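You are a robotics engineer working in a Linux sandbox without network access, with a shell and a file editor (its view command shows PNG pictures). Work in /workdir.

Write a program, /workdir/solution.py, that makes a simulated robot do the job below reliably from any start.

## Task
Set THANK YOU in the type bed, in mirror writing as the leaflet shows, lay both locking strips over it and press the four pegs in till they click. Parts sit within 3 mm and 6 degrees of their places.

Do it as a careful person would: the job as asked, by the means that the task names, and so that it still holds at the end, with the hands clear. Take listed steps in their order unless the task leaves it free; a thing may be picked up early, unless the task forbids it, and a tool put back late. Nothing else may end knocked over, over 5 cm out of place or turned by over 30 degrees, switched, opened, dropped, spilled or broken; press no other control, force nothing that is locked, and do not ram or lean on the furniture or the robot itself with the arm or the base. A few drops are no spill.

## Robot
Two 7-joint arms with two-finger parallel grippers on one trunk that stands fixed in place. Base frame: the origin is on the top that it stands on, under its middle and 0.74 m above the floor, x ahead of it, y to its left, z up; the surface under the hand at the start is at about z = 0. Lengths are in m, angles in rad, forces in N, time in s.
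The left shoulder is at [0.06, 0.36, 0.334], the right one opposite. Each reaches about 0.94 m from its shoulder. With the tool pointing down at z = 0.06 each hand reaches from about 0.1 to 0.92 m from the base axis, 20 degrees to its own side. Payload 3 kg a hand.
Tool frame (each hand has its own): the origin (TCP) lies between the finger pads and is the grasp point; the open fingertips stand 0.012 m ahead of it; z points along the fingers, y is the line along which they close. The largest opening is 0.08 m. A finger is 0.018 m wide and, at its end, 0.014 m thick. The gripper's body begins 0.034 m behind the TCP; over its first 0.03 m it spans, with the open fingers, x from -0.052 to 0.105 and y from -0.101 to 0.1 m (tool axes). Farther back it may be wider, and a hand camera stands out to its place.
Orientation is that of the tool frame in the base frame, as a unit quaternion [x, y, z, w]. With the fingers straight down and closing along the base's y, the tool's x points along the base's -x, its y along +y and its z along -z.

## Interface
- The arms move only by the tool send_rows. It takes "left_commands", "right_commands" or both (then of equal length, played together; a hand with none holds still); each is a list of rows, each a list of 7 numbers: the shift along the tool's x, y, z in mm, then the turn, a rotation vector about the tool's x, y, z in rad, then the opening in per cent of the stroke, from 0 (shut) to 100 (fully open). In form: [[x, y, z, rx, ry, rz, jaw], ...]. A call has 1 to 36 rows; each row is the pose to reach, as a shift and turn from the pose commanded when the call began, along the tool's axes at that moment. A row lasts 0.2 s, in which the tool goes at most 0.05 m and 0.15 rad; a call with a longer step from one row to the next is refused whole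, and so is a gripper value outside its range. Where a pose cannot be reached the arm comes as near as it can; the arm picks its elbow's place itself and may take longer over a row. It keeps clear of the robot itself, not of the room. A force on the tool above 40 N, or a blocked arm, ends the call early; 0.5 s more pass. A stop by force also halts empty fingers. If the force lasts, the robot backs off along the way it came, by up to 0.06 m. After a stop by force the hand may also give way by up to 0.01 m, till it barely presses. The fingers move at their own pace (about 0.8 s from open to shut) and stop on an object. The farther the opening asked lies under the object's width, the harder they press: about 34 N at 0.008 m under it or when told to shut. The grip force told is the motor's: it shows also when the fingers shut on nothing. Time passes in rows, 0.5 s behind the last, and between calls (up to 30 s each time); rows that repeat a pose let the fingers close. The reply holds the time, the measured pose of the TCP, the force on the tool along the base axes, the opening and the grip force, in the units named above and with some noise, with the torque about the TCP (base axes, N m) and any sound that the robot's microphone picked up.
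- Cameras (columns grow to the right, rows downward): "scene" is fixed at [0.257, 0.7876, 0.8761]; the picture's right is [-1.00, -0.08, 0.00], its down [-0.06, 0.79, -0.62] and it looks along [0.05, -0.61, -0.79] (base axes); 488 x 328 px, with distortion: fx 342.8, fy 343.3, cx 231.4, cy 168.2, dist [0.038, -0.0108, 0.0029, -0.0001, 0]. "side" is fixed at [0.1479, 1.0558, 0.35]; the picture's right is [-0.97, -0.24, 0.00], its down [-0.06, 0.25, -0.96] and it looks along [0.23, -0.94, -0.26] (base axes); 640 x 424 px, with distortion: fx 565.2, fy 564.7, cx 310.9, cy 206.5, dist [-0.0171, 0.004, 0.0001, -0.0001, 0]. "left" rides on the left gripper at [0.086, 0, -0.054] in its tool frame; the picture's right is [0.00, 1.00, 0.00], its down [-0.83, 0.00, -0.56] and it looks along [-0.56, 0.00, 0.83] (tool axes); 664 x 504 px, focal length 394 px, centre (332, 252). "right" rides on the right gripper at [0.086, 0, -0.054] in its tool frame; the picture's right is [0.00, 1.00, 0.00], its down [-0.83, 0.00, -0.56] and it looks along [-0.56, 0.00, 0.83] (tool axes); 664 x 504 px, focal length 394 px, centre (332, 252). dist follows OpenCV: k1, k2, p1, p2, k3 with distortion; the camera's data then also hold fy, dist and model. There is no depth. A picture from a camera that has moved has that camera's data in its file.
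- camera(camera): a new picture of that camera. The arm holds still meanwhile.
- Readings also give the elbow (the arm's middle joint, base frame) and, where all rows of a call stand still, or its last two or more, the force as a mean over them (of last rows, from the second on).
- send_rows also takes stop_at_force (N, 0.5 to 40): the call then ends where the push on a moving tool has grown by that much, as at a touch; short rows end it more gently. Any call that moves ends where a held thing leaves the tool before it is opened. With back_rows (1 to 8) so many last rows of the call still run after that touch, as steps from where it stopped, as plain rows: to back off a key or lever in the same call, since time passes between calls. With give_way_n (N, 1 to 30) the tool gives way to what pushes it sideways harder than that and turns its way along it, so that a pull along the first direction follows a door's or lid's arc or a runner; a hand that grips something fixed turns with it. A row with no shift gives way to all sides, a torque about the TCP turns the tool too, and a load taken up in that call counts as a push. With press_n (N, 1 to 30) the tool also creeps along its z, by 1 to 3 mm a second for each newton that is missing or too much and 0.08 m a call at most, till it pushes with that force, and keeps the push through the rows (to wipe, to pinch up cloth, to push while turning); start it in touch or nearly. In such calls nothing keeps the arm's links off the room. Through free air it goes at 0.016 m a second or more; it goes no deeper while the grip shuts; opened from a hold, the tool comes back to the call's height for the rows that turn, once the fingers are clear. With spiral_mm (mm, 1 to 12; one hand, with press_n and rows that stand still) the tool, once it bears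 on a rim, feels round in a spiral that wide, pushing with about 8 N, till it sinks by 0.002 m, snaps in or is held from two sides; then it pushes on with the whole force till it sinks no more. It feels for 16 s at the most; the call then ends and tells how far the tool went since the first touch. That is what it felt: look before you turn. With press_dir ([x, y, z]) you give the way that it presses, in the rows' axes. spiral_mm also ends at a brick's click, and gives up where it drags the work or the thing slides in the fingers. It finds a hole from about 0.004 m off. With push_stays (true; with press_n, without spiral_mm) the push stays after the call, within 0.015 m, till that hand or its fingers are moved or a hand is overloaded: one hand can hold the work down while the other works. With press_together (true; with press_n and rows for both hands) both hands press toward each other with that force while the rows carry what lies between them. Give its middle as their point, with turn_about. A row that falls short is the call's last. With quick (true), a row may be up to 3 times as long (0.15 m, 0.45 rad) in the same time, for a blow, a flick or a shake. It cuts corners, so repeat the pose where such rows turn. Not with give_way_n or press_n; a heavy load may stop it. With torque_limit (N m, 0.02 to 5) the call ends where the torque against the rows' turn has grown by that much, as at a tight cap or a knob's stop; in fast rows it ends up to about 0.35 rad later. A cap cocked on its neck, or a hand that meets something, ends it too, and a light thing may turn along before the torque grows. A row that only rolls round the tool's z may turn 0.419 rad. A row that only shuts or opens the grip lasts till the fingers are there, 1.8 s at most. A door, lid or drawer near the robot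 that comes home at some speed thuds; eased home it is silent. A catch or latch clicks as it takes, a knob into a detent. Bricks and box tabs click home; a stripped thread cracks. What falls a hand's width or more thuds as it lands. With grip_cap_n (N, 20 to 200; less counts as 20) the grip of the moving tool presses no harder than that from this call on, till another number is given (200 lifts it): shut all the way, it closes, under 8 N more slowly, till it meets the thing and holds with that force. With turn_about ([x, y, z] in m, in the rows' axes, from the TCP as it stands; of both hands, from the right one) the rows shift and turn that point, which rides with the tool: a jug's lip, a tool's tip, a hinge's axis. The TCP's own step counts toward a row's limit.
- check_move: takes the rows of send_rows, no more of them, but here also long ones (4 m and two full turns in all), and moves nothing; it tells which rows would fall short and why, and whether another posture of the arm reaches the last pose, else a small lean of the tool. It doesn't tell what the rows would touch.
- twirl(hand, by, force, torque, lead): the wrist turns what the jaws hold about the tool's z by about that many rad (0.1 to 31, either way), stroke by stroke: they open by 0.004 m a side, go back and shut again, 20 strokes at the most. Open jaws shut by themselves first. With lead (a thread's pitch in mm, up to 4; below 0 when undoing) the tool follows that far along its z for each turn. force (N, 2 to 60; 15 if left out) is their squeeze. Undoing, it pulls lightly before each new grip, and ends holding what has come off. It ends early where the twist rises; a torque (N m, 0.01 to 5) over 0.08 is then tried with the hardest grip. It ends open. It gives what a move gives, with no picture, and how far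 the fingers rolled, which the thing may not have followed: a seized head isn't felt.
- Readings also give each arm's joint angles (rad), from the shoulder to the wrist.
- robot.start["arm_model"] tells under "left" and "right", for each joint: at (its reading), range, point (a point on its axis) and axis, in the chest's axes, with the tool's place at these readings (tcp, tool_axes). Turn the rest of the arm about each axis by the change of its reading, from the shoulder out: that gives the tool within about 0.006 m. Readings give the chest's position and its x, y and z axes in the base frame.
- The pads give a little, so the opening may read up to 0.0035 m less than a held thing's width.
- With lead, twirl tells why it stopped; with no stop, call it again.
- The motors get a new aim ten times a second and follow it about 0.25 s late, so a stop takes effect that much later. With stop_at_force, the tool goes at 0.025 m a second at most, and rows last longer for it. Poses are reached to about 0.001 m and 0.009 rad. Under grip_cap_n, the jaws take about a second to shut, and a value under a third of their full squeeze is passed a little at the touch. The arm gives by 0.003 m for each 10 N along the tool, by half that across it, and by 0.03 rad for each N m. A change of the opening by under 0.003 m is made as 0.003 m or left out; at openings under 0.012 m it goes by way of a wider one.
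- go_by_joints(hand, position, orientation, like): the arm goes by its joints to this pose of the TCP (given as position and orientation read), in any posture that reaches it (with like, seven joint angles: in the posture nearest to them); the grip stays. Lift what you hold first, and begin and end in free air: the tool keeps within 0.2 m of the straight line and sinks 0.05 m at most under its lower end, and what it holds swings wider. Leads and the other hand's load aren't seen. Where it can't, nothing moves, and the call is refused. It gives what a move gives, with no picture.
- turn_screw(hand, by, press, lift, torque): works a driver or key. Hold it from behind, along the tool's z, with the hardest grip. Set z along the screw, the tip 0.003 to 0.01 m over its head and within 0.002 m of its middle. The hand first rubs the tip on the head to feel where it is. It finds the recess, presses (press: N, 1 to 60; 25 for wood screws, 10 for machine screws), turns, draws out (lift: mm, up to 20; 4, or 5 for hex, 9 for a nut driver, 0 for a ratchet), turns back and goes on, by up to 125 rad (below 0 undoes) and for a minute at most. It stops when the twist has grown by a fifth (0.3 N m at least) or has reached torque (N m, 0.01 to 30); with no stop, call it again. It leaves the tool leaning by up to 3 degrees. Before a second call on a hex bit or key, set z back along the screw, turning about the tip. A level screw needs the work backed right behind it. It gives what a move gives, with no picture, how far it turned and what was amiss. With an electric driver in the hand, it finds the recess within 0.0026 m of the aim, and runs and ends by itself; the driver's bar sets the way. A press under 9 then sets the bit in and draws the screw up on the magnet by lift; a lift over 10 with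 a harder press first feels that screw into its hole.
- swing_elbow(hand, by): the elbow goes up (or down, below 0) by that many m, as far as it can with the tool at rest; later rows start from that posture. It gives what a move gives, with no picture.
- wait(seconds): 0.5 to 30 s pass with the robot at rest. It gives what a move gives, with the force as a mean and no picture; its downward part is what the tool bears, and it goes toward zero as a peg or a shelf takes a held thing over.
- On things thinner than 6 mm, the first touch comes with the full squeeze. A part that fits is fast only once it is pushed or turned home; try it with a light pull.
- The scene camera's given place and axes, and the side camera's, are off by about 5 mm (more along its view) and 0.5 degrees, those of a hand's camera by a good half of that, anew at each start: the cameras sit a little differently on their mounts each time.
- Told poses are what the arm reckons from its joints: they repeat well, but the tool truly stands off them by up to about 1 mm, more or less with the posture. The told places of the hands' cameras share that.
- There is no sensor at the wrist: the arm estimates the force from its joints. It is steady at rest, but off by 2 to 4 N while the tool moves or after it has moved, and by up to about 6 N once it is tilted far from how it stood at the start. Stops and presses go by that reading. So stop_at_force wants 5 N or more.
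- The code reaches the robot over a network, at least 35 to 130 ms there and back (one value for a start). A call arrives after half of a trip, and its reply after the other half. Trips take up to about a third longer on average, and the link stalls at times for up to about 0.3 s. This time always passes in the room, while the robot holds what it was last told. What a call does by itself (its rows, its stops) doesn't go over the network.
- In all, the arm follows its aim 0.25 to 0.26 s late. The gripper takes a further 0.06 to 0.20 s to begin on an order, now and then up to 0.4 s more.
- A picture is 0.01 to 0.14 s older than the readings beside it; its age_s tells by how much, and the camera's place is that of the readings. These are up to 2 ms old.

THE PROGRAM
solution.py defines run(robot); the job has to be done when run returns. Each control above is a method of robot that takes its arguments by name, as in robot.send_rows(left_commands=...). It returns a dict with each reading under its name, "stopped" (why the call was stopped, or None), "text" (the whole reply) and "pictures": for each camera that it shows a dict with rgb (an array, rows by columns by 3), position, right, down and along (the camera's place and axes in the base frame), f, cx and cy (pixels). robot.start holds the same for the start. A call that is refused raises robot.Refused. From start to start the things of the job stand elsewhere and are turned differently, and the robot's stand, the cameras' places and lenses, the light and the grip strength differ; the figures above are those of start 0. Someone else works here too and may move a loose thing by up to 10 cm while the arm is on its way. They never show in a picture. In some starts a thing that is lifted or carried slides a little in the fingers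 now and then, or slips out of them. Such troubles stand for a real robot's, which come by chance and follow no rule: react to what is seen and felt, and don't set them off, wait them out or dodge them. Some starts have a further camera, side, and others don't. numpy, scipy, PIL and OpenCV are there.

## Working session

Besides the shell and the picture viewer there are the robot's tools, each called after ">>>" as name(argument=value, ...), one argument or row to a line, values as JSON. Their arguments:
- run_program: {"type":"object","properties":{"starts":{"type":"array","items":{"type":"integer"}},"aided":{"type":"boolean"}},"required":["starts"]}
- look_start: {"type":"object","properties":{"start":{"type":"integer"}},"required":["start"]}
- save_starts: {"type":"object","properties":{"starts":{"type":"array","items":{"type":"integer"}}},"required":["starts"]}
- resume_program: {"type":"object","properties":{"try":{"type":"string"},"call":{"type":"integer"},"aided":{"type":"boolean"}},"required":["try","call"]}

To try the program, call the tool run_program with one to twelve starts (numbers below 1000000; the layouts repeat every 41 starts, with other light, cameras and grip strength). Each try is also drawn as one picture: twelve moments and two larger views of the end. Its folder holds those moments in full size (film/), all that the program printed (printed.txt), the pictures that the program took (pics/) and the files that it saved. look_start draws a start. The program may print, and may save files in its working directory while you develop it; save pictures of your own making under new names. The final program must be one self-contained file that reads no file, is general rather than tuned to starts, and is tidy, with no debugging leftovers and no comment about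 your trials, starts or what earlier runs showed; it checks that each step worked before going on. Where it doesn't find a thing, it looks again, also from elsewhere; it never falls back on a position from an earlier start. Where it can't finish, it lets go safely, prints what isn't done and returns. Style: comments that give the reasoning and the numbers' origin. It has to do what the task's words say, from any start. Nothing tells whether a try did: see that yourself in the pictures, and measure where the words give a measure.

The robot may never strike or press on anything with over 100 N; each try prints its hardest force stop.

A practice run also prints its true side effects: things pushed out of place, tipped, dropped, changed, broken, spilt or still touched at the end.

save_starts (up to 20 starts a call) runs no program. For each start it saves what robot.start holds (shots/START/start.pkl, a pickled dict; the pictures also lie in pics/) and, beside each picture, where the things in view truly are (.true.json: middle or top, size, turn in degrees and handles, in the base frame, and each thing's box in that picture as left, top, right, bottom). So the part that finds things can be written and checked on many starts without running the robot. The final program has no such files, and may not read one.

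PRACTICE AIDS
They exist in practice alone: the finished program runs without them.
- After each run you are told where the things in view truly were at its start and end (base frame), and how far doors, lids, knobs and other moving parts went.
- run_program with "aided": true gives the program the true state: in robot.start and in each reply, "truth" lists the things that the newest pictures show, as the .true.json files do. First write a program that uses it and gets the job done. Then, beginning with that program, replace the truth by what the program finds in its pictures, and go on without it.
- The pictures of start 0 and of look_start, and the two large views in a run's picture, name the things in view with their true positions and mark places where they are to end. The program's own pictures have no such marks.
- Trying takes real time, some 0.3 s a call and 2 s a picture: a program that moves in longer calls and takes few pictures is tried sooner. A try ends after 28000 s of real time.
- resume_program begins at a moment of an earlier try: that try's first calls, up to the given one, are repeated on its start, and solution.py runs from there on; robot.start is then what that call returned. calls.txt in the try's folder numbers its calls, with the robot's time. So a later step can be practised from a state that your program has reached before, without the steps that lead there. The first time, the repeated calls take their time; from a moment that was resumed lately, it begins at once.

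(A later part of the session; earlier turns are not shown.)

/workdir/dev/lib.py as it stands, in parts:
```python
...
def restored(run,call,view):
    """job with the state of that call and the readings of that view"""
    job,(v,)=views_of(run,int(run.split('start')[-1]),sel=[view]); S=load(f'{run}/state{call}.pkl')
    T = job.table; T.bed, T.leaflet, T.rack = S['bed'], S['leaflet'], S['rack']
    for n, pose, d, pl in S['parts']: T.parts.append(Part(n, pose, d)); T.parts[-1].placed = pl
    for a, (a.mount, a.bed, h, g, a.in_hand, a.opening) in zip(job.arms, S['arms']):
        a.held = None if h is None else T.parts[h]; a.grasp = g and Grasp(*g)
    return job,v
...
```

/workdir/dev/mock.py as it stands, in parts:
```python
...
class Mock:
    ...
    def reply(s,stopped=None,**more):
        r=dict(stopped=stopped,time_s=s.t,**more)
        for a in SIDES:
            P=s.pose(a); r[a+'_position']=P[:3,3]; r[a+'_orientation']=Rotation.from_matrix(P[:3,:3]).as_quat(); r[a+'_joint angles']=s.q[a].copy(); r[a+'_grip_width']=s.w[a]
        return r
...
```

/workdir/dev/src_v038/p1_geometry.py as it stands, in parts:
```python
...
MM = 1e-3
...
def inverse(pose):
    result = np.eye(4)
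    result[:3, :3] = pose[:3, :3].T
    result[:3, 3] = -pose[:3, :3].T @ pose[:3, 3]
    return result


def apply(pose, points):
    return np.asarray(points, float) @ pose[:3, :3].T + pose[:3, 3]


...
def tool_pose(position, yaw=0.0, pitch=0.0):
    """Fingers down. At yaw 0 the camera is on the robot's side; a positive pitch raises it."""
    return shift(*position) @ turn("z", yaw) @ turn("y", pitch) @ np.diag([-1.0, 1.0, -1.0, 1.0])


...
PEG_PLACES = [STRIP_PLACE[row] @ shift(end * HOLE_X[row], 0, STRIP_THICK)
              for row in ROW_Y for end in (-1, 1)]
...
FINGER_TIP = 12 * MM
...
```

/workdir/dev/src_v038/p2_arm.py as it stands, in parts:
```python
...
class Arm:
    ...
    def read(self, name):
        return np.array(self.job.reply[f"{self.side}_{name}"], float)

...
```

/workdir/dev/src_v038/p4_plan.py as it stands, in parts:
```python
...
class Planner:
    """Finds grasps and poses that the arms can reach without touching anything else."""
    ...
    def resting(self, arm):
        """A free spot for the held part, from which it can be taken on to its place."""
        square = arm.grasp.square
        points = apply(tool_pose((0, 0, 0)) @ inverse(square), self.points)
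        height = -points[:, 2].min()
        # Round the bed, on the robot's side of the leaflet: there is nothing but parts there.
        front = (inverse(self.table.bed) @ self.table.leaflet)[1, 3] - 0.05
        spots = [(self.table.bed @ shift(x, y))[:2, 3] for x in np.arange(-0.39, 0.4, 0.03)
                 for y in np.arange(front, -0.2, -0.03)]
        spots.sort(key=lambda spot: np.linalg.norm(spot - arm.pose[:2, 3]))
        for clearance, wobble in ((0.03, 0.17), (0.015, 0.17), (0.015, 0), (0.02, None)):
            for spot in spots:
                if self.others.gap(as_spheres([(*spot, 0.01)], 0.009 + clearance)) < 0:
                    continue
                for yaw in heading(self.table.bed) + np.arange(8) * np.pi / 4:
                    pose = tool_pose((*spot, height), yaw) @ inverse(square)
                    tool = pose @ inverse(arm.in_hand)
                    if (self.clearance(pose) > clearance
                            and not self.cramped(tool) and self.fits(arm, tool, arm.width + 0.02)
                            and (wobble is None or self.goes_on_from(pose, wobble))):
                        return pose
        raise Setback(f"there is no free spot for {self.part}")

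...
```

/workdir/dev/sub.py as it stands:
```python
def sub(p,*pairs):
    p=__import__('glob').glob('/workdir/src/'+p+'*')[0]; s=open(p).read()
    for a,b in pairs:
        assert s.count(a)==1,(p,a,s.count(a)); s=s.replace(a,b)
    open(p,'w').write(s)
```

```bash
cd /workdir && sed -n 1,280p src/p5_job.py
```

```text
# ---------------------------------------------------------------- the job

# The three steps of the task, each a list of parts and their places in the bed.
STEPS = [[(letter, LETTER_PLACE[letter]) for letter in "THANKYOU"], list(STRIP_PLACE.items()),
         [("peg", place) for place in PEG_PLACES]]
# The tool's pose in a frame at the camera that looks along its -z. The aim lies a little above the
# picture's middle, away from the fingers, which are then 27 degrees off it toward -x.
AIMING = (turn("z", -np.pi / 2) @ turn("x", np.pi) @ inverse(CAMERA_IN_TOOL @ turn("x", 0.12)))
ALL_ROUND = np.arange(8) * np.pi / 4


def about(bearing):
    return [bearing, bearing + 0.45, bearing - 0.45]


class Job:
    def __init__(self, robot):
        self.robot, self.reply, self.clicks = robot, robot.start, 0
        self.missed = []   # the places where a part was looked for in vain
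        self.arms = [Arm(self, side) for side in SIDES]
        self.table = Table(stand_solids([arm.model.shoulder for arm in self.arms]))

    def call(self, control, **arguments):
        try:
            self.reply = getattr(self.robot, control)(**arguments)
        except self.robot.Refused as refusal:
            raise Refusal(f"the robot refused a move: {refusal}") from refusal
        self.clicks += any(sound in str(self.reply.get("heard")) for sound in ("snap", "click"))
        return self.reply

    # -- looking

    def first_look(self, arm, point):
        """The hand goes up and toward its own shoulder, which is safe in an unknown room,
        and turns its camera on a point of the table."""
        bearing, _, twist = arm.model.polar(arm.pose)
        above = arm.model.from_polar(bearing, 0.34, 0.42, twist)
        x, y = point - above[:2, 3]
        slant = np.arctan2(np.hypot(x, y) + 0.07, 0.5)   # the camera is 0.07 back and 0.5 up
        for pose in (above, tool_pose(above[:3, 3], np.arctan2(y, x), LOOK_DOWN - slant - 0.1)):
            for joints in arm.model.postures(pose):
                arm.swing(joints)
        return arm.look()

    def look_at(self, point, distance, tilts=(0, 20, 35, 50), bearings=ALL_ROUND, arms=None):
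        """A picture with this point near its middle, or None. The line from the point to the
        camera is off the vertical by the first of the tilts (degrees) that gives a free view,
        toward any of the bearings."""
        tall, obstacles = Obstacles(self.table.tall_solids()), self.arms[0].travel_obstacles()
        setbacks = []
        for tilt in tilts:
            eyes = [shift(*point) @ turn("z", bearing) @ turn("y", tilt * DEG) @ shift(z=distance)
                    for bearing in (bearings if tilt else bearings[:1])]
            choices = [(arm, eye @ turn("z", spin) @ AIMING, np.linspace(point, eye[:3, 3], 12))
                       for eye in eyes if tall.let_see(eye[:3, 3], np.add(point, (0, 0, 0.01)))
                       for spin in ALL_ROUND for arm in arms or self.arms]
            for arm, tool, sight in sorted(choices, key=lambda each: each[0].strain(each[1])):
                if (setbacks.count(arm) < 3 and obstacles.gap(moved_spheres(tool, arm.hand())) > 0.015
                        and not arm.has_failed(tool) and arm.posture(obstacles, tool) is not None):
                    with suppress(Setback):
                        arm.travel(tool, keep_free=as_spheres(sight, 0.05))
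                        return arm.look()
                    setbacks.append(arm)
        return None

    def scan(self, spots, distance, *side):
        """Pictures that between them show all of these spots that can be seen. Each is aimed at
        the thickest crowd of spots that are left."""
        while len(spots):
            gaps = cdist(spots, spots)
            aim = (gaps < 0.45 * distance).sum(1).argmax()
            done = gaps[aim] < 0.06
            if view := self.look_at(spots[aim], distance, *side):
                done |= view.shows(spots, self.table)
                yield view
            spots = spots[~done]

    def find_work_place(self):
        """Find the bed and the leaflet, and calibrate both cameras. Returns the pictures."""
        views = []
        for point in ((0.4, 0.05), (0.35, 0.25), (0.35, -0.2), (0.2, 0.05), (0.55, 0.05)):
            with suppress(Setback):
                views += [self.first_look(arm, point) for arm in self.arms]
                bed = best_fit(find_bed(view) for view in views)
                if bed.agreement > 0.6:
                    self.table.bed = bed.pose
                    self.table.leaflet = find_leaflet(views, bed.pose).pose
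                    return views + [view for arm in self.arms for view in self.calibrate(arm, views)]
        raise Setback("the type bed was not found")

    def calibrate(self, arm, views):
        """Look at the bed from above, and from both ends of the rows as the hand will work there."""
        middle, along = self.table.bed[:3, 3] + [0, 0, BED_TOP], heading(self.table.bed)
        close = [self.look_at(middle, 0.3, arms=[arm])]
        close += [self.look_at(middle, 0.19, (27, 12), about(end), [arm]) for end in (along, along + np.pi)]
        close = [view for view in close if view]
        bed = fit_mount(arm, close + [view for view in views if view.arm is arm], self.table.bed)
        if bed.agreement < 0.65:
            arm.mount = np.eye(4)
            raise Setback(f"the {arm.side} camera could not be calibrated")
        arm.bed = self.table.bed = bed.pose
        return close

    def note(self, view, but=None):
        """Bring the list of parts up to date from a picture; parts named `but` are left out."""
        parts = self.table.parts
        for name, pose, _, distance in sight_parts(view, self.table):
            if name == but:
                continue
            # A block's shaded side can look like brass.
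            if name == "peg" and any(part.kind == "block" and part.off(pose) < 0.028 for part in parts):
                continue
            part = self.table.known(name, pose)
            if part is None:
                parts.append(Part(name, pose, distance))
            elif (not part.placed and all(arm.held is not part for arm in self.arms)
                  and (distance < part.seen_from + 0.02 or part.off(pose) > 8 * MM)):
                part.pose = min(alike(part, pose), key=lambda each: apart(each, part.pose)[1])
                part.seen_from = distance
        return view

    def survey(self, views=()):
        """Look over all of the table that the parts are laid out on."""
        table, views = self.table, list(views)
        spots = table.spots(apply(table.bed, (0, 0.04, 0)), (0.48, 0.3))
        for view in views:
            spots = spots[~view.shows(spots, table)]
        views += self.scan(spots, 0.36)
        table.leaflet = fit(views, [LEAFLET_SHAPE], table.leaflet, reach=8 * MM).pose
        table.rack = next((rack for rack in (find_rack(views[::-1]), table.rack)
                           if rack is not None), None)
        table.parts = [part for part in table.parts if part.placed]
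        for view in views:
            self.note(view)

    def search(self, name, around=None):
        """Look for a part that has fallen or was moved, round its last place or else everywhere.
        A toppled block shows its letter to one side only, so the look from above is followed by
        slanting ones. Returns the part or None."""
        if around is None:
            spots, distance = self.table.spots(self.table.bed[:3, 3], (0.64, 0.4)), 0.36
        else:
            spots, distance = self.table.spots(around, (0.1, 0.1)), 0.3
        sides = [()] + [((35, 20), about(bearing)) for bearing in (0, 2.1, -2.1)]
        tried = []
        for view in (view for side in sides for view in self.scan(spots, distance, *side)):
            for spot in stray_spots(self.note(view, but=name), name, self.table)[:3]:
                rough = view.ground(spot, 0.02)[0]
                if any(np.linalg.norm(rough - earlier) < 0.025 for earlier in tried):
                    continue
                tried.append(rough)
                pose = self.examine(name, view, spot)
                if pose is not None and not self.table.known(name, pose):
                    self.table.parts.append(Part(name, pose, 0.2))
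                    return self.table.parts[-1]
        return None

    def examine(self, name, view, spot):
        """The pose of the part that a picture seems to show at this pixel, or None."""
        point, views, plain = view.ground(spot, 0.02)[0], [], []
        # What turns up where it was missed does not lie as it seems to: it may lean on something.
        misread = any(np.linalg.norm(point - place) < 0.03 for place in self.missed)
        sides = [()] + [((42, 28), about(bearing)) for bearing in ALL_ROUND[1::2]]
        closer = (self.look_at(point, 0.2, *side) for side in sides)
        for each in filter(None, itertools.chain([view], closer)):
            views.append(each)
            ray = (each.pose[:3, 3] - point) / each.distance(point)
            for seen in sight_parts(each, self.table):
                if seen.name == name and np.linalg.norm(seen.pose[:3, 3] - point) < 0.04:
                    # Two looks 20 degrees apart agree on its place only if it is on the table.
                    if not misread and any(ray @ other < 0.94 and apart(pose, seen.pose)[0] < 4 * MM
                                           for other, pose in plain):
                        return seen.pose
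                    plain.append((ray, seen.pose))
            # What neither of two closer looks shows was something on the floor or a sheen.
            if len(views) == 3 and sum(len(look.near(stray_colour(look, name, self.table)[0], point, 0.04))
                                       for look in views[1:]) < 8:
                return None
        found = best_fit([search_pose(views, name, spot, self.table)]
                         + [refit(views, name, pose) for _, pose in plain])
        # Among other things, a block's plain outline fits by chance for up to a half.
        least = 0.58 if name in STROKES else 0.5
        return found.pose if len(views) > 2 and found.agreement > least else None

    def shows_set(self, view, name, place):
        """Whether the picture shows such a part at this place in the bed. One that stands 3 mm
        too high is seen about as far to the side. A strip's ends may show too little to fix it
        lengthwise, but its windows do that."""
        home = self.measure_bed(view.arm, view) @ place
        if name == "peg":   # its wall mirrors the strip, but its top is plainly brass
            ring = view.project(apply(home, disc(6 * MM, [PEG_HALF])))
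            brass = colour(view.sample(view.rgb, ring[None]), "brass")[0] > 0.3
            return (brass & view.clear(ring)).mean() > 0.8
        covering = [corners_of(box) for part in self.table.parts
                    if part.placed and part.kind == "block" and name in ROW_Y
                    for box in part.solids(pad=MM)[1:]]
        found = fit([view], [SHAPES[name]], home, (0.005, 0.005, 0, 0, 0, 0.05), 2.5 * MM,
                    covering=view.fingers + covering)
        along, across, _ = apply(inverse(home), found.pose[:3, 3])
        return found.agreement > 0.55 and np.hypot(along / (2 if name in ROW_Y else 1), across) < 2.5 * MM

    def inspect(self, steps):
        """Look at the bed, from several sides if need be, and strike off what is not there."""
        doubtful = [step for step in steps if self.table.part_at(*step)]
        middle = self.table.bed[:3, 3] + [0, 0, 0.04]
        for side in [()] + [((20,), about(bearing)) for bearing in ALL_ROUND[::2]]:
            if view := doubtful and self.look_at(middle, 0.26, *side):
                doubtful = [step for step in doubtful if not self.shows_set(view, *step)]
        for step in doubtful:
            self.table.parts.remove(self.table.part_at(*step))

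    # -- taking and giving

    def approach(self, part, place):
        """Bring a hand over the part and measure it from there. Returns the arm and the grasp."""
        for _ in range(25):
            arm, grasp = Planner(self, part, place).picking()
            planned = part.pose @ grasp.tool
            try:
                arm.travel(hover(planned), planned)
            except Setback:
                continue
            arm.set_jaw(grasp.opening)
            self.measure(arm.look(), part)
            tool = part.pose @ grasp.tool
            distance, angle = apart(planned, tool)
            if distance > 0.01 or angle > 0.25:
                # It has been moved, or is hard to make out from this side: look from above.
                arm.failed.append(planned)
                if view := self.look_at(part.pose[:3, 3], 0.2):
                    self.measure(view, part)
            elif (Planner(self, part, place).fits(arm, tool, grasp.opening, barely=True)
                  and arm.allows([hover(tool), tool])):
                return arm, grasp
            else:
                arm.failed.append(tool)
        raise Unreachable(f"no hand gets to {part}")

    def pick(self, part, place):
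        """Take the part up; returns the arm that holds it."""
        arm, grasp = self.approach(part, place)
        tool = part.pose @ grasp.tool
        arm.move(hover(tool))
        stopped = arm.move(hover(tool, MM), stop_at_force=10)
        if not stopped:
            arm.settle(tool)
        if stopped or not arm.grip(part, grasp, inverse(arm.pose) @ part.pose):
            arm.move(hover(tool))
            arm.failed.append(tool)
            if not part.on_table():
                raise Lost(part, tool[:3, 3], "was missed")
            raise Setback(f"the {arm.side} hand missed {part}")
        # A part weighs next to nothing: what pulls back is something fixed, caught in the jaws.
        if arm.move(hover(arm.pose), step=0.02, stop_at_force=15):
            arm.move(tool, stop_at_force=6)
            arm.release()
            arm.move(hover(tool))
            arm.failed.append(tool)
            raise Lost(part, tool[:3, 3], "would not come up")
        return arm

    def measure(self, view, part):
        """Find a part again from close by."""
        expected = part.pose
        # A fallen part has just been measured from all sides, which is better than from one.
        self.note(view, but=None if part.on_table() else part.name)
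        if part.pose is expected and part.on_table():
            found = fit([view], [SHAPES[part.name]], expected, reach=4 * MM)
            if found.agreement < 0.5:
                self.missed.append(expected[:3, 3])
                view.arm.failed.append(view.tool)
                raise Lost(part, expected[:3, 3], "is no longer where it was")
            part.pose, part.seen_from = found.pose, view.distance(expected[:3, 3])

    def hand_over(self, giver, place):
        """The other hand takes the part's free end, which turns it by a right angle.
        Returns the arm that holds it afterwards."""
        taker, part = giver.other, giver.held
```

```bash
cd /workdir && sed -n 281,530p src/p5_job.py
```

```text
        giving, grasp = Planner(self, part, place).meeting(giver)
        giver.travel(giving)
        pose, views = giver.pose @ giver.in_hand, []
        taker.travel(pose @ grasp.tool @ shift(z=-0.065), pose @ grasp.tool, make_room=False)
        taker.set_jaw(grasp.opening + 4 * MM)
        shapes = PEG_HEAD if part.kind == "peg" else [SHAPES[part.name]]
        for back in (0.03, 0.0):
            views.append(taker.look())
            found = fit(views, shapes, pose, (0.003,) * 3 + (0.05, 0.05, 0.001), 4 * MM, axes=pose)
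            if found.agreement > 0.5:
                pose = found.pose
            stopped = taker.move(pose @ grasp.tool @ shift(z=-back), stop_at_force=10)
        if stopped or not taker.grip(part, grasp, inverse(taker.pose) @ pose):
            taker.move(taker.pose @ shift(z=-0.065))   # it has swivelled in the giver's pads
            return giver
        giver.release()
        giver.move(giver.pose @ shift(z=-0.07))
        return taker

    def put_down(self, arm, place):
        """Lay the held part on the table, where it can be taken anew."""
        part = arm.held
        rest = Planner(self, part, place).resting(arm)
        tool = rest @ inverse(arm.in_hand)
        arm.travel(shift(z=0.052) @ tool, tool)
        view = self.note(arm.look())
        if Planner(self, part, place).clearance(rest) < 8 * MM:
            raise Setback(f"the spot for {part} is not free after all")
        faces_camera = arm.in_hand[:3, 2] @ CAMERA_IN_TOOL[:3, 3] > 0.03
        if arm.grasp.hold != "skew" and part.kind != "peg" and faces_camera:
            self.measure_held(arm, view, over_bed=False)
        tool = rest @ inverse(arm.in_hand)
        arm.move(shift(z=6 * MM) @ tool, stop_at_force=8)
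        arm.move(shift(z=-0.5 * MM) @ tool, step=1.5 * MM, stop_at_force=6)
        part.pose, part.seen_from = rest, np.inf
        arm.release()
        arm.move(hover(arm.pose))
        if not part.on_table():
            raise Lost(part, rest[:3, 3], "may have rolled over")

    # -- setting

    def measure_held(self, arm, view, over_bed=True):
        """The pads fix a part across the jaws; it can still slide and swivel between them.
        The camera looks in between the pads, so nothing covers it. Returns whether it was made out."""
        part = arm.held
        shapes = WHOLE_PEG if part.kind == "peg" else [SHAPES[part.name]]
        if part.kind == "block" and over_bed:   # wood stands out against the bed, not the table
            shapes.append(BLOCK_WOOD)
        spread = (4 * MM, 0.7 * MM, 3 * MM, 0.01, 0.12, 0.01)

        def best(slides):
            return best_fit(fit([view], shapes, view.tool @ slid @ arm.in_hand, spread, 3 * MM,
                                view.tool, covering=[]) for slid in slides)

        found = best([np.eye(4), shift(z=4 * MM), shift(-3 * MM)])
        if found.agreement < 0.75:
            # One of many starts may fit by chance, so a far fit has to be clearly better.
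            far = best(shift(x * MM, 0, z * MM) @ turn("y", swivel) for x in (-6, 0, 6)
                       for z in (-5, 0, 5) for swivel in (-0.5, -0.25, 0, 0.25, 0.5))
            if far.agreement > max(0.7, found.agreement + 0.12) and far.seen > 0.7 * found.seen:
                found = far
        if found.agreement > 0.55:
            arm.in_hand = inverse(view.tool) @ found.pose
        return found.agreement > 0.55

    def measure_bed(self, arm, view):
        """The bed as this picture has it: the arm's own error cancels out against it."""
        covering = [corners_of(box) for part in self.table.parts
                    if part.placed or part is arm.held
                    for box in part.solids(view.tool @ arm.in_hand if part is arm.held else None)]
        found = fit([view], BED_SHAPES, arm.bed, (MM, MM, 0, 0, 0, 0.003), 2.5 * MM,
                    covering=view.fingers + covering)
        return found.pose if found.agreement > 0.6 and found.seen > 60 else arm.bed

    def set_part(self, arm, place):
        """Lower the held part into its place and let go. Returns whether it went in."""
        part, bed, clicks = arm.held, arm.bed, self.clicks
        # How far above its place a part first meets something: the pocket's rim, the tops of
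        # the letters, the strip's top.
        depth = {"block": POCKET_DEPTH, "strip": BLOCK_TOP - FOOT[2], "peg": PEG_HALF}[part.kind]
        seat = PEG_SNAP if part.kind == "peg" else 0
        high = LETTER_TOP + 0.014 - apply(place, part.points())[:, 2].min()

        def tool(lift):
            return bed @ shift(z=lift) @ place @ inverse(arm.in_hand)

        def height():
            return arm.pose[2, 3] - tool(0)[2, 3]

        def sits_well(view):
            """A part that has slid too far to be made out is better taken anew, once."""
            return self.measure_held(arm, view) or part.troubles > 0

        def feed_in():
            nonlocal bed
            for _ in range(3):
                stopped = arm.move(tool(depth + 3.5 * MM), stop_at_force=8)
                if stopped and height() > depth + 6 * MM or not sits_well(view := arm.look()):
                    return False
                bed = self.measure_bed(arm, view)
                arm.settle(tool(depth + 3 * MM))
                arm.move(tool(seat - 0.5 * MM), step=1.5 * MM, stop_at_force=7)
                # The play is 0.5 mm a side, less than the aim is good for: feel for the way in.
                if height() > seat + 2 * MM:
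                    arm.send([arm.pose] * 5, press_n=11, spiral_mm=4, press_dir=(-arm.pose[2, :3]).tolist())
                if height() < seat + 3.5 * MM:   # the part's height in the pads is good to 2 mm
                    return True
            return False

        arm.travel(tool(high), tool(0))
        if not (sits_well(arm.look()) and feed_in()):
            part.troubles += 1
            arm.move(tool(high))
            return False
        part.pose = self.table.bed @ place
        arm.release(arm.grasp.width + 7 * MM)
        arm.move(shift(z=0.04) @ arm.pose, step=0.02)
        if part.kind != "peg" and not self.shows_set(arm.look(), part.name, place):
            raise Lost(part, part.pose[:3, 3], "did not stay in its place")
        if part.kind == "peg":
            self.press(arm, part, bed @ place, clicks)
        part.placed = True
        return True

    def press(self, arm, peg, home, clicks):
        """A peg would slide and swivel in the pads, so the shut fingers push on its head, until
        more than `clicks` have been heard. One that jams is left standing, to be set anew."""
        view = arm.look()
        found = best_fit(fit([view], PEG_HEAD, home @ shift(z=up * MM), (2 * MM,) * 3 + (0.05, 0.05, 0))
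                         for up in (0, 3, 6))
        if found.agreement < 0.55 or np.linalg.norm(found.pose[:2, 3] - home[:2, 3]) > 4 * MM:
            raise Lost(peg, home[:3, 3], "did not stay in its hole")
        touch = home @ shift(z=PEG_SNAP + PEG_HALF + FINGER_TIP - HOLDS["peg"]["top"][0]) @ arm.grasp.tool
        # For each 10 N from below the arm gives by 3 to 4.5 mm, and 0.3 times that away from its
        # shoulder. So a straight push aims deep and as much inward. The stop comes some 5 N late.
        bearing = arm.model.polar(touch)[0]
        way = -np.array([0.3 * np.cos(bearing), 0.3 * np.sin(bearing), 1])

        def push(force):
            arm.move(shift(*-5 * MM * way) @ touch)
            arm.move(shift(*(PEG_SNAP + 0.5 * MM * force) * way) @ touch, step=1.5 * MM,
                     stop_at_force=force)

        arm.set_jaw(0.0)
        for force in (22, 30, 35):
            if self.clicks == clicks:
                push(force)
        if self.clicks > clicks:   # it may catch while it still leans: lay its head flat
            push(18)
        arm.move(shift(z=0.045) @ touch)
        if self.clicks == clicks:
            peg.pose = found.pose
            raise Setback("a peg did not click")

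    def bring(self, name, place):
        """Take one part from wherever it lies to its place."""
        table, part, lost_at, reason = self.table, None, None, None
        for arm in self.arms:
            arm.failed = []
        for _ in range(12):
            try:
                arm = next((arm for arm in self.arms if arm.held), None)
                if arm is None:
                    if lost_at is not None:
                        part, lost_at = self.search(name, lost_at), None
                    loose = [each for each in table.parts if each.name == name and not each.placed]
                    if part not in loose:
                        # A peg that has fallen on the bed goes first, as it may be in the way.
                        loose.sort(key=lambda each: (each.troubles, each.on_table(), each.seen_from))
                        part = loose[0] if loose else self.search(name)
                    if part is None:
                        reason = "it is nowhere to be seen"
                        break
                    arm = self.pick(part, place)
                planner = Planner(self, arm.held, place)
                handed = arm.grasp.hold in OPPOSITE and planner.leads_on(arm, arm.grasp)
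                if handed:
                    arm = self.hand_over(arm, place)
                turned = planner.setting(arm, arm.grasp)
                # A block that was toppled is first stood on the table, to read its letter's way up.
                if turned is not None and not (handed and name in STROKES):
                    if self.set_part(arm, turned):
                        return
                    reason = "it did not go in"
                    if name == "peg":   # another one may have fallen on the hole
                        lost_at = (table.bed @ place)[:3, 3]
                self.put_down(arm, place)
            except Lost as lost:
                table.parts.remove(lost.part)
                lost_at, reason = lost.place, lost
            except Unreachable as setback:
                part.troubles += 1
                reason = setback
                if part.troubles > 1:
                    break
            except Setback as setback:
                reason = setback
        self.empty_hands(place)
        raise Setback(f"{Part(name, None)} is not in its place: {reason}")

    def empty_hands(self, place):
        """Lay down what is still held: in a free spot, or else right under the hand."""
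        for arm in self.arms:
            if arm.held:
                with suppress(Setback):
                    self.put_down(arm, place)
            if arm.held:
                with suppress(Setback):
                    above = arm.pose
                    arm.move(shift(z=0.014 - above[2, 3]) @ above, step=5 * MM, stop_at_force=6)
                    arm.release()
                    arm.move(above)

    def do_step(self, steps):
        """What cannot be done at once is tried again after the rest, from a fresh look."""
        for attempt in range(3):
            reasons = []
            if attempt:
                self.survey()
            for name, place in steps:
                if not self.table.part_at(name, place):
                    try:
                        self.bring(name, place)
                    except Setback as setback:
                        reasons.append(str(setback))
            self.inspect(steps)
            if all(self.table.part_at(*step) for step in steps):
                return
        raise Setback("; ".join(reasons) or "a part does not stay in its place")

    def do(self):
        try:
            self.survey(self.find_work_place())
            for steps in STEPS:
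                self.do_step(steps)
            print("Done: THANK YOU is set, both strips lie over it and all four pegs clicked.")
        except Setback as setback:
            missing = [str(Part(name, None)) for steps in STEPS for name, place in steps
                       if not self.table.part_at(name, place)]
            print(f"Not done ({setback}). Still to be set: {', '.join(missing)}.")
        if self.table.leaflet is not None:
            for arm in self.arms:
                arm.park()


def run(robot):
    Job(robot).do()
```

```bash
cd /workdir && cat dev/lib.py; cat dev/tail_save.py dev/tail_log.py; sed -n '/#455/,/#505/p' runs/040_start76/log.txt | cut -c1-220 | head -120
```

```text
import glob,pickle,sys,json,time
exec(compile(''.join(open(f).read() for f in sorted(glob.glob('/workdir/src/p*.py'))),'SRC','exec'))
np.set_printoptions(precision=3,suppress=True,linewidth=170)
def load(f): return pickle.load(open(f,'rb'))
class R0:
    def __init__(s,start): s.start=load(f'/workdir/shots/{start%41}/start.pkl')
def views_of(run,start,job=None,sel=None):
    job=job or Job(R0(start)); out=[]
    for f in sorted(glob.glob(run+'/v*.pkl')):
        if sel and int(f[-7:-4]) not in sel: continue
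        P=load(f); job.reply=P['read']; v=View(P,job.arms[P['cam']=='right']); v.P=P; v.f=f; out.append(v)
    return job,out
def draw(view,items,scale=1):
    im=cv2.resize(np.ascontiguousarray(view.P['rgb'][...,::-1]),None,fx=scale,fy=scale,interpolation=cv2.INTER_CUBIC)
    h=cv2.resize(view.hidden.astype(np.uint8),None,fx=scale,fy=scale,interpolation=0)
    cv2.drawContours(im,cv2.findContours(h,cv2.RETR_LIST,cv2.CHAIN_APPROX_NONE)[0],-1,(255,255,0),1)
    for shapes,pose,label in items:
        loc=inverse(view.pose)@pose
        for sh in shapes:
            p,n=outline(view,sh.pieces,loc)
            for u in (view.pixels(apply(loc,p))+0.5)*scale-0.5: cv2.circle(im,tuple(np.round(np.clip(u,-1e4,1e4)).astype(int)),0 if scale<2 else 1,(255,0,0),-1)
        u=np.clip((view.project(pose[:3,3])*scale),-1e4,1e4).astype(int)
        if label: cv2.putText(im,label,(u[0]+10,u[1]+22),0,0.45,(255,0,0),1)
    return im
def sheet(ims,cols,out='pics/m.png'):
    h=max(i.shape[0] for i in ims); w=max(i.shape[1] for i in ims)
    ims=[np.pad(i,((0,h-i.shape[0]),(0,w-i.shape[1]),(0,0))) for i in ims]
    while len(ims)%cols: ims.append(ims[0]*0)
    cv2.imwrite('/workdir/'+out,np.vstack([np.hstack(ims[k:k+cols]) for k in range(0,len(ims),cols)]))
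def short(n): return n[7].upper() if 'block' in n else n.split()[0] if 'strip' in n else 'peg' if 'peg' in n else n
def prepared(run,s):
    job,V=views_of(run,s)
    job.table.bed=bed=best_fit(find_bed(v) for v in V[:4]).pose; ag=[]
    for arm in job.arms:
        vs=[v for v in V if v.arm is arm and v.clear(v.project(bed[:3,3])) and v.distance(bed[:3,3])>0.2]
        if vs: c=fit_mount(arm,vs,bed); ag.append((len(vs),round(float(c.agreement),2))); arm.bed=c.pose
    job.table.leaflet=find_leaflet(V[:2],bed).pose
    return job,V,ag
def compare(v,S):
    """rows: name, status, errors"""
    out=[]; used=set()
    for t in v.P['truth']:
        n=short(t['name'])
        if n not in SHAPES: continue
        c=np.array(t['centre']); top=c+[0,0,0.018*(n in STROKES)]
        mid=lambda s:apply(s.pose,[0,0,0])[:2]
        near=[k for k,s in enumerate(S) if np.linalg.norm(mid(s)-c[:2])<0.015]
        if not near:
            L=t['size'][0]/2 if n in ROW_Y else 0.012; a=t['yaw']*DEG
            pts=[top+L*np.array([np.cos(a),np.sin(a),0])*k+0.013*j*np.array([-np.sin(a),np.cos(a),0]) for k in(-1,0,1) for j in(-1,1)]
            if v.clear(v.project(pts)).all(): out.append((n,'MISS',round(v.distance(c),2),0,0,0,c))
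            continue
        s=S[near[0]]; used.add(near[0])
        if n=='peg': z=s.pose[:3,2]; dy=wrap(2*(np.arctan2(z[1],z[0])-t['yaw']*DEG))/2
        else:
            dy=wrap(heading(s.pose)-t['yaw']*DEG)
            if n in HALF_TURN_ALIKE: dy=wrap(2*dy)/2
        out.append((n,'ok' if s.name==n else 'WRONG '+s.name,round(s.distance,2),round(float(s.agreement),2),round(float(np.linalg.norm(mid(s)-c[:2])*1000),1),round(float(dy/DEG),1),c))
    for k,s in enumerate(S):
        if k not in used: out.append((s.name,'FALSE',round(s.distance,2),round(float(s.agreement),2),0,0,s.pose[:3,3]))
    return out
def saved(run,ks,start=None):
    """views with the mount they had"""
    start=int(run.split('start')[-1]); out=[]
    for k in ks:
        job,(v,)=views_of(run,start,sel=[k]); v.arm.mount=v.P['mount']; v.number=k; out.append(v)
    return out
def crop(v,items,centre,size=0.03,out=300,text=''):
    c=v.project(centre); r=size*v.focal/v.distance(centre); sc=out/(2*r)
    M=np.array([[sc,0,-(c[0]-r)*sc],[0,sc,-(c[1]-r)*sc]])
    im=cv2.warpAffine(np.ascontiguousarray(v.P['rgb'][...,::-1]),M,(out,out),flags=cv2.INTER_CUBIC)
    h=cv2.warpAffine(v.hidden.astype(np.uint8),M,(out,out),flags=0)
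    cv2.drawContours(im,cv2.findContours(h,cv2.RETR_LIST,cv2.CHAIN_APPROX_NONE)[0],-1,(255,255,0),1)
    for shapes,pose in items:
        loc=inverse(v.pose)@pose
        for sh in shapes:
            p,n,e,f=find_edges(v,sh,loc,2,v.hidden)
            u=v.pixels(apply(loc,p)); miss=abs(((u-e)*n).sum(1))
            for a,m,ff in zip(u@M[:,:2].T+M[:,2],miss,f): cv2.circle(im,tuple(np.round(a).astype(int)),1,(255,0,0) if ff and m<max(1,0.35e-3*v.focal/v.distance(centre)) else (0,255,255),-1)
    cv2.putText(im,text,(3,14),0,0.5,(255,255,255),1)
    return im
def restored(run,call,view):
    """job with the state of that call and the readings of that view"""
    job,(v,)=views_of(run,int(run.split('start')[-1]),sel=[view]); S=load(f'{run}/state{call}.pkl')
    T = job.table; T.bed, T.leaflet, T.rack = S['bed'], S['leaflet'], S['rack']
    for n, pose, d, pl in S['parts']: T.parts.append(Part(n, pose, d)); T.parts[-1].placed = pl
    for a, (a.mount, a.bed, h, g, a.in_hand, a.opening) in zip(job.arms, S['arms']):
        a.held = None if h is None else T.parts[h]; a.grasp = g and Grasp(*g)
    return job,v
def tags(run):
    return [(int(f[-7:-4]),P['tag'],P['cam'],P['read']['time_s']) for f in sorted(glob.glob(run+'/v*.pkl')) for P in [load(f)]]
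import pickle, time, sys
_look = Arm.look
_count = [0]
TAG = ['']
def look(self):
    r = self.job.robot.camera(camera=self.side)
    P = dict(r["pictures"][self.side]); P['read'] = {k: v for k, v in self.job.reply.items() if k not in ('pictures', 'truth', 'text', 'arm_model')}
    P['truth'] = r.get('truth'); P['cam'] = self.side; P['tag'] = TAG[0]; P['mount'] = self.mount.copy()
    P['held'] = self.held and (self.held.name, self.in_hand); P['bed'] = self.bed
    self.job.truth = r.get('truth')
    _count[0] += 1
    pickle.dump(P, open('v%03d.pkl' % _count[0], 'wb'))
    v = View(r["pictures"][self.side], self); v.number = _count[0]
    return v
Arm.look = look
import functools, traceback
import warnings; warnings.filterwarnings("ignore", message="Gimbal")
np.set_printoptions(precision=1, suppress=True, linewidth=200)
_log = open('log.txt', 'w', buffering=1); _jlog = open('joints.txt', 'w', buffering=1); _depth = [0]; _calls = [0]; _J = [None]
def _fmt(a):
    if isinstance(a, np.ndarray) and a.shape == (4, 4):
        return f"<{a[:3, 3] * 1000} {np.degrees(Rotation.from_matrix(a[:3, :3]).as_euler('ZXY'))}>"
    if isinstance(a, Part): return f"{a.name}{_fmt(a.pose)}"
    if isinstance(a, Arm): return a.side
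    if isinstance(a, View): return f"view{a.number}"
    if isinstance(a, Fit): return f"Fit({_fmt(a.pose)} {a.agreement:.2f} {a.seen})"
    if isinstance(a, Grasp): return f"Grasp({a.hold} w{a.width * 1000:.0f} {_fmt(a.tool)})"
    if isinstance(a, list) and a and isinstance(a[0], tuple): return f'[{len(a)} steps]'
    if isinstance(a, (list, tuple)): return '(' + ', '.join(_fmt(x) for x in a[:5]) + ')'
    if isinstance(a, np.ndarray) and a.size > 6: return 'array'
    if isinstance(a, float): return f"{a:.4g}"
    if isinstance(a, (Job, Planner)): return ''
    return str(a)
def L(*a): print('  ' * _depth[0] + ' '.join(map(_fmt, a)), file=_log)
def _snap(job):
    T = job.table; P = T.parts
    pickle.dump(dict(parts=[(p.name, p.pose, p.seen_from, p.placed) for p in P], bed=T.bed, leaflet=T.leaflet, rack=T.rack,
        arms=[(a.mount, a.bed, P.index(a.held) if a.held else None, a.grasp and tuple(a.grasp), a.in_hand, a.opening) for a in job.arms]), open(f'state{_calls[0]}.pkl', 'wb'))
def _restore(job, S):
    T = job.table; T.bed, T.leaflet, T.rack = S['bed'], S['leaflet'], S['rack']
    for n, pose, d, pl in S['parts']: T.parts.append(Part(n, pose, d)); T.parts[-1].placed = pl
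    for a, (a.mount, a.bed, h, g, a.in_hand, a.opening) in zip(job.arms, S['arms']):
        a.held = None if h is None else T.parts[h]; a.grasp = g and Grasp(*g)
def _trace(cls, name):
    f = getattr(cls, name)
    @functools.wraps(f)
    def g(*a, **k):
        if cls is Job and name in ('bring', 'search', 'pick', 'set_part', 'hand_over', 'put_down', 'inspect'): _snap(a[0])
        L(f'#{_calls[0]}', name, *a); _depth[0] += 1; TAG[0] = name; t = time.time()
        try:
            r = f(*a, **k)
            if r is not None: L('->', r, f'{time.time() - t:.1f}s' if cls is Planner else '')
            return r
        except BaseException as e:
            L('!!', type(e).__name__, e); raise
        finally: _depth[0] -= 1
    setattr(cls, name, g)
for _n in [n for n in vars(Job) if not n.startswith('_') and n not in ('call', 'note', 'look_at', 'do', 'first_look', 'measure_bed', 'measure_held', 'do_step', 'approach', 'scan')]: _trace(Job, _n)
for _n in ('picking', 'resting', 'meeting'): _trace(Planner, _n)
for _n in ('park', 'grip'): _trace(Arm, _n)
_fit = fit
def fit(views, shapes, pose, *a, **k):
    r = _fit(views, shapes, pose, *a, **k)
    if sys._getframe(1).f_code.co_name in vars(Job):
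        L('fit', views, shapes[0].colour, 'moved', (r.pose[:3, 3] - pose[:3, 3]) * 1000, np.degrees(to_twist(inverse(pose) @ r.pose)[3:]), f'{r.agreement:.2f}', r.seen)
    return r
_best_fit = best_fit
def best_fit(fits):
    r = _best_fit(fits); who = sys._getframe(1).f_code.co_name
    if who in ('best', 'press') and r.pose is not None: L('   best', who, r)
    return r
_mh = Job.measure_held
def _measure_held(self, arm, view, **k):
    r = _mh(self, arm, view, **k); L('   in hand', view, 'ok' if r else 'UNSEEN', 'off grasp', to_twist(arm.in_hand @ arm.grasp.tool) * [1e3, 1e3, 1e3, 57.3, 57.3, 57.3]); return r
Job.measure_held = _measure_held
_sp = search_pose
def search_pose(views, name, spot, table):
    t = time.time(); r = _sp(views, name, spot, table); L('search_pose', [v.number for v in views][:5], name, spot, r if r.pose is not None else None, f'{time.time() - t:.1f}s')
    pickle.dump(([v.number for v in views], name, spot, table.bed, table.leaflet, [(p.name, p.pose) for p in table.parts]), open(f'search{views[0].number}_{views[-1].number}.pkl', 'wb')); return r
_T0 = time.time()
class _Spy:
    def __init__(s, r): s._r = r; s._last = r.start
    def __getattr__(s, n):
        v = getattr(s._r, n)
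        if n in ('start', 'Refused'): return v
        def g(**k):
            _calls[0] += 1
            if time.time() - _T0 > 2400: raise SystemError('real time is up')
            before = s._last; cpu = time.process_time() - s.__dict__.get('_cpu', 0)
            if cpu > 8: L(f'#{_calls[0]} CPU {cpu:.0f}')
            try: r = v(**k)
            except s._r.Refused as e:
                L(f'#{_calls[0]} REFUSED', n, str(e)[:200]); raise
            finally: s._cpu = time.process_time()
            if 'time_s' in r and 'left_position' in r: s._last = r
            if n == 'go_by_joints':
                h = k['hand']; dq = abs(np.array(k['like']) - before[h + '_joint angles']).max(); d = np.linalg.norm(np.array(k['position']) - before[h + '_position'])
                took = r['time_s'] - before['time_s']; qerr = abs(np.array(k['like']) - r[h + '_joint angles']).max()
                print(_calls[0], h, f'dq {dq:.2f} d {d:.2f} took {took - cpu:.1f} qerr {qerr:.2f}', np.array(k['like']).round(2).tolist(), file=_jlog)
                if not r['stopped'] and qerr < 0.15: return r
                L('ODD joints', f'{qerr:.2f}', r['stopped'])
            side = 'left' if 'left_commands' in k or k.get('hand') == 'left' else 'right'
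            opts = {a: b for a, b in k.items() if a in ('press_n', 'spiral_mm', 'stop_at_force')}
            odd = {a[-11:]: b for a, b in r.items() if any(w in a for w in ('sound', 'heard', 'first touch', 'microphone'))}
            if n == 'check_move':
                if 'every row is in reach' not in r['text']: L(f'#{_calls[0]} check', side, len(k[side + '_commands']), r['text'].split('(')[-1][:80].replace('\n', ' '))
            elif n != 'camera' and (opts or r['stopped'] or odd or n != 'send_rows'):
                L(f'#{_calls[0]} t{r["time_s"]}', n, side, opts, np.array(r[side + '_position']) * 1000, 'F', np.array(r[side + '_contact_force']), f"w{r[side + '_grip_width'] * 1000:.1f}", odd or '', (r['stopped'] or '').split('hand): ')[-1][:60])
            return r
        return g
_run = run
_MODEL = None
def run(robot):
    if 'arm_model' not in robot.start: robot.start['arm_model'] = pickle.loads(_MODEL)
    try: _run(_Spy(robot))
    except Exception: traceback.print_exc(file=_log); traceback.print_exc(limit=-2)
    L('END calls', _calls[0])
```

```bash
cd /workdir && grep -n "no free spot" runs/040_start76/log.txt | head -3; awk 'NR>=1' runs/040_start76/log.txt | grep -n "#4[5-9][0-9]\|#50[0-9]" | head -5; n=$(grep -n "no free spot" runs/040_start76/log.txt | head -1 | cut -d: -f1); sed -n "$((n-45)),$((n+12))p" runs/040_start76/log.txt | cut -c1-200; echo ...; m=$(grep -n "no free spot" runs/040_start76/log.txt | tail -1 | cut -d: -f1); sed -n "$((m-3)),$((m+40))p" runs/040_start76/log.txt | cut -c1-200; ls runs/040_start76/state4[6-9]*
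```

```text
429:      !! Setback there is no free spot for a peg
430:    !! Setback there is no free spot for a peg
433:      !! Setback there is no free spot for a peg
399:    #454 measure  view80 peg<[435.  -82.2   9. ] [-155.6    0.    90. ]>
400:    #457 t618.0 send_rows right {'stop_at_force': 10} [443.4 -77.   18.8] F [-0.3  0.   1.4] w18.7  
401:    #460 grip right peg<[434.7 -82.3   9. ] [-155.6    0.    90. ]> Grasp(lower w8 <[ -8.5  -1.5 -11. ] [10.  0. 90.]>) <[-11.    0.1   8.8] [ -0.2  10.1 -89.8]>
403:    #462 t624.8 send_rows right {'stop_at_force': 15} [440.5 -68.7  69.7] F [ 0.1 -1.4 -0.1] w6.4  
405:  #462 hand_over  right <[-90.  29.  34.] [-0.  0.  0.]>
    -> True 
#444 inspect  [2 steps]
  #446 shows_set  view79 long <[ 0. 29. 26.] [-0.  0.  0.]>
    fit (view79) dark moved [0. 0. 0.] [0. 0. 0.] 0.00 0
    fit (view79) green moved [-0.9  0.6  0. ] [-0.  -0.  -0.5] 0.96 108
    -> True 
  #446 shows_set  view79 short <[  0. -29.  26.] [-0.  0.  0.]>
    fit (view79) dark moved [0. 0. 0.] [0. 0. 0.] 0.00 0
    fit (view79) pink moved [-0.3  0.4  0. ] [0.  0.  0.3] 0.93 88
    -> True 
#446 bring  peg <[-90.  29.  34.] [-0.  0.  0.]>
  #446 pick  peg<[435.  -82.2   9. ] [-155.6    0.    90. ]> <[-90.  29.  34.] [-0.  0.  0.]>
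    #446 picking 
      -> (right, Grasp(lower w8 <[ -8.5  -1.5 -11. ] [10.  0. 90.]>)) 0.1s
    #446 park left array
    #454 measure  view80 peg<[435.  -82.2   9. ] [-155.6    0.    90. ]>
    #457 t618.0 send_rows right {'stop_at_force': 10} [443.4 -77.   18.8] F [-0.3  0.   1.4] w18.7  
    #460 grip right peg<[434.7 -82.3   9. ] [-155.6    0.    90. ]> Grasp(lower w8 <[ -8.5  -1.5 -11. ] [10.  0. 90.]>) <[-11.    0.1   8.8] [ -0.2  10.1 -89.8]>
      -> True 
    #462 t624.8 send_rows right {'stop_at_force': 15} [440.5 -68.7  69.7] F [ 0.1 -1.4 -0.1] w6.4  
    -> right 
  #462 hand_over  right <[-90.  29.  34.] [-0.  0.  0.]>
    #462 meeting  right
      -> (<[380.  50. 110.] [ 90.   0. 135.]>, Grasp(top w18 <[ 0.   0.  14.5] [-170.    0.  180.]>)) 0.0s
    ODD joints 0.25 stopped (right hand): the held thing left the tool; the commanded pose is now the measured one
    #464 t629.2 go_by_joints right {} [382.5  40.6 104.8] F [2.4 0.9 0.8] w0.0  the held thing left the tool; the commanded pose is now the 
    !! Lost a peg slipped out of the right hand
  #464 search  peg [0.4 0.  0.1]
    #464 park right array
    #469 examine  peg view81 [157.2  87.8]
      #476 park left array
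      search_pose (81, 82, 83, 84, 85) peg [157.2  87.8] Fit(<[239.8  35.4  52.3] [-8.4 14.9 98.5]> 0.74 353) 5.2s
      -> <[239.8  35.4  52.3] [-8.4 14.9 98.5]> 
    -> peg<[239.8  35.4  52.3] [-8.4 14.9 98.5]> 
  #483 pick  peg<[239.8  35.4  52.3] [-8.4 14.9 98.5]> <[-90.  29.  34.] [-0.  0.  0.]>
    #483 picking 
      -> (right, Grasp(upper w18 <[-7.5  2.7 13.4] [ 160.    0. -125.]>)) 0.6s
    #487 measure  view87 peg<[239.8  35.4  52.3] [-8.4 14.9 98.5]>
    #490 t674.8 send_rows right {'stop_at_force': 10} [255.1  34.6  58.9] F [0.3 1.5 0.7] w29.0  
    #493 grip right peg<[239.8  35.4  52.3] [-8.4 14.9 98.5]> Grasp(upper w18 <[-7.5  2.7 13.4] [ 160.    0. -125.]>) <[-6.8 -0.1 14.2] [ 168.2  -15.9 -126.7]>
      -> True 
    #495 t682.0 send_rows right {'stop_at_force': 15} [290.2  34.3 109.7] F [ 1.3  0.8 -2.3] w16.1  
    -> right 
  #495 put_down  right <[-90.  29.  34.] [-0.  0.  0.]>
    #495 resting  right
      !! Setback there is no free spot for a peg
    !! Setback there is no free spot for a peg
  #495 put_down  right <[-90.  29.  34.] [-0.  0.  0.]>
    #495 resting  right
      !! Setback there is no free spot for a peg
    !! Setback there is no free spot for a peg
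  #495 put_down  right <[-90.  29.  34.] [-0.  0.  0.]>
    #495 resting  right
      !! Setback there is no free spot for a peg
    !! Setback there is no free spot for a peg
  #495 put_down  right <[-90.  29.  34.] [-0.  0.  0.]>
    #495 resting  right
      !! Setback there is no free spot for a peg
...
      !! Setback there is no free spot for a peg
    #496 CPU 40
    #496 t714.8 send_rows right {'stop_at_force': 6} [290.   34.4  65.5] F [1.7 0.5 0.5] w16.1  the force on the tool changed by as much as was asked; the c
  !! Setback a peg is not in its place: there is no free spot for a peg
#498 bring  peg <[90. 29. 34.] [-0.  0.  0.]>
  #498 pick  peg<[239.8  35.4  52.3] [-8.4 14.9 98.5]> <[90. 29. 34.] [-0.  0.  0.]>
    #498 picking 
      -> (right, Grasp(upper w18 <[-7.5  2.7 13.4] [ 160.    0. -125.]>)) 0.6s
    #502 measure  view88 peg<[239.8  35.4  52.3] [-8.4 14.9 98.5]>
    #505 t724.1 send_rows right {'stop_at_force': 10} [254.5  34.   59.1] F [ 1.6  1.4 -0.3] w29.2  
    #508 grip right peg<[239.8  35.4  52.3] [-8.4 14.9 98.5]> Grasp(upper w18 <[-7.5  2.7 13.4] [ 160.    0. -125.]>) <[-6.1 -0.5 14.9] [ 168.5  -16.2 -126.7]>
      -> False 
    !! Lost a peg was missed
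  #511 search  peg [0.3 0.  0.1]
    #511 park right array
    #516 examine  peg view89 [348.5 236.9]
      #520 park left array
      search_pose (89, 90, 91, 92, 93) peg [348.5 236.9] Fit(<[261.3  44.   30.6] [-64.7 -22.4 -89.9]> 0.71 341) 5.6s
      -> <[261.3  44.   30.6] [-64.7 -22.4 -89.9]> 
    -> peg<[261.3  44.   30.6] [-64.7 -22.4 -89.9]> 
  #529 pick  peg<[261.3  44.   30.6] [-64.7 -22.4 -89.9]> <[90. 29. 34.] [-0.  0.  0.]>
    #529 picking 
      -> (right, Grasp(skew w17 <[15.1 -6.6  5.8] [-22.2  64.8 -90.3]>)) 1.0s
    #533 measure  view95 peg<[261.3  44.   30.6] [-64.7 -22.4 -89.9]>
    #536 t777.2 send_rows right {'stop_at_force': 10} [257.6  49.1  48.8] F [ 0.8 -1.6  1.8] w29.0  
    #539 grip right peg<[261.3  44.   30.6] [-64.7 -22.4 -89.9]> Grasp(skew w17 <[15.1 -6.6  5.8] [-22.2  64.8 -90.3]>) <[-2.8 -5.6 16.3] [64.6 22.6 90.1]>
      -> True 
    #541 t784.2 send_rows right {'stop_at_force': 15} [259.   49.6  99.4] F [ 0.6  0.4 -1.3] w10.7  
    -> right 
  #541 put_down  right <[90. 29. 34.] [-0.  0.  0.]>
    #541 resting  right
      -> <[382.1  47.1   8.3] [-19.9 -22.4 -89.9]> 0.1s
    #546 t790.2 send_rows right {'stop_at_force': 8} [376.1  48.7  30.7] F [-0.1  0.7  0.5] w10.7  
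    #547 t791.9 send_rows right {'stop_at_force': 6} [376.4  48.8  26.8] F [0.8 0.8 1.1] w10.7  the force on the tool changed by as much as was asked; the c
  #549 pick  peg<[382.1  47.1   8.3] [-19.9 -22.4 -89.9]> <[90. 29. 34.] [-0.  0.  0.]>
    #549 picking 
      -> (right, Grasp(lower w8 <[  8.1  -2.9 -11. ] [160.   0.  90.]>)) 0.0s
    #553 measure  view97 peg<[382.1  47.1   8.3] [-19.9 -22.4 -89.9]>
    #553 park right array
    #559 measure  view98 peg<[379.9  41.9   9. ] [-45.1 -20.  -90. ]>
      fit (view98) brass moved [-1.  2.  0.] [-0.3  0.1  0. ] 0.89 65
    #559 picking 
      -> (right, Grasp(lower w8 <[  4.7  -1.7 -11. ] [160.   0.  90.]>)) 0.0s
    #559 park left array
runs/040_start76/state462.pkl
runs/040_start76/state464.pkl
runs/040_start76/state483.pkl
runs/040_start76/state495.pkl
runs/040_start76/state498.pkl
```

```bash
cd /workdir && cat > /tmp/e1.py <<'EOF'
exec(open('dev/sub.py').read())
sub('p4',
('''        square = arm.grasp.square
        points = apply(tool_pose((0, 0, 0)) @ inverse(square), self.points)
        height = -points[:, 2].min()
        # Round the bed''','''        # Round the bed'''),
('''        for clearance, wobble in ((0.03, 0.17), (0.015, 0.17), (0.015, 0), (0.02, None)):
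            for spot in spots:
''','''        # The part best lies level. In the end any spot will do, and then any way of lying
        # there, as a hand that leans far might meet the table before the part does.
        level, aslant = inverse(arm.grasp.square), arm.in_hand
        for lie, clearance, wobble in ((level, 0.03, 0.17), (level, 0.015, 0.17), (level, 0.015, 0),
                                       (level, 0.02, None), (aslant, 0.02, None)):
            height = max(apply(lie, self.points)[:, 2].max(), FINGER_TIP + 2 * MM)
            for spot in spots:
'''),
('''pose = tool_pose((*spot, height), yaw) @ inverse(square)''','''pose = tool_pose((*spot, height), yaw) @ lie'''))
EOF
python /tmp/e1.py && cat > /tmp/t.py <<'EOF'
exec(open('dev/lib.py').read())
job,v=restored('runs/040_start76',495,87)
arm=job.arms[1]; job.reply['right_grip_width']=0.0161
t=time.time()
place=PEG_PLACES[0]
r=Planner(job,arm.held,place).resting(arm)
print(r, time.time()-t); print(r@inverse(arm.in_hand))
EOF
OMP_NUM_THREADS=1 python /tmp/t.py
```

```text
[[-0.623 -0.528 -0.577  0.381]
 [ 0.142 -0.802  0.581  0.044]
 [-0.769  0.28   0.574  0.01 ]
 [ 0.     0.     0.     1.   ]] 3.258711099624634
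[[-0.705  0.709  0.     0.377]
 [ 0.709  0.705 -0.     0.049]
 [ 0.    -0.    -1.     0.024]
 [ 0.     0.     0.     1.   ]]
```

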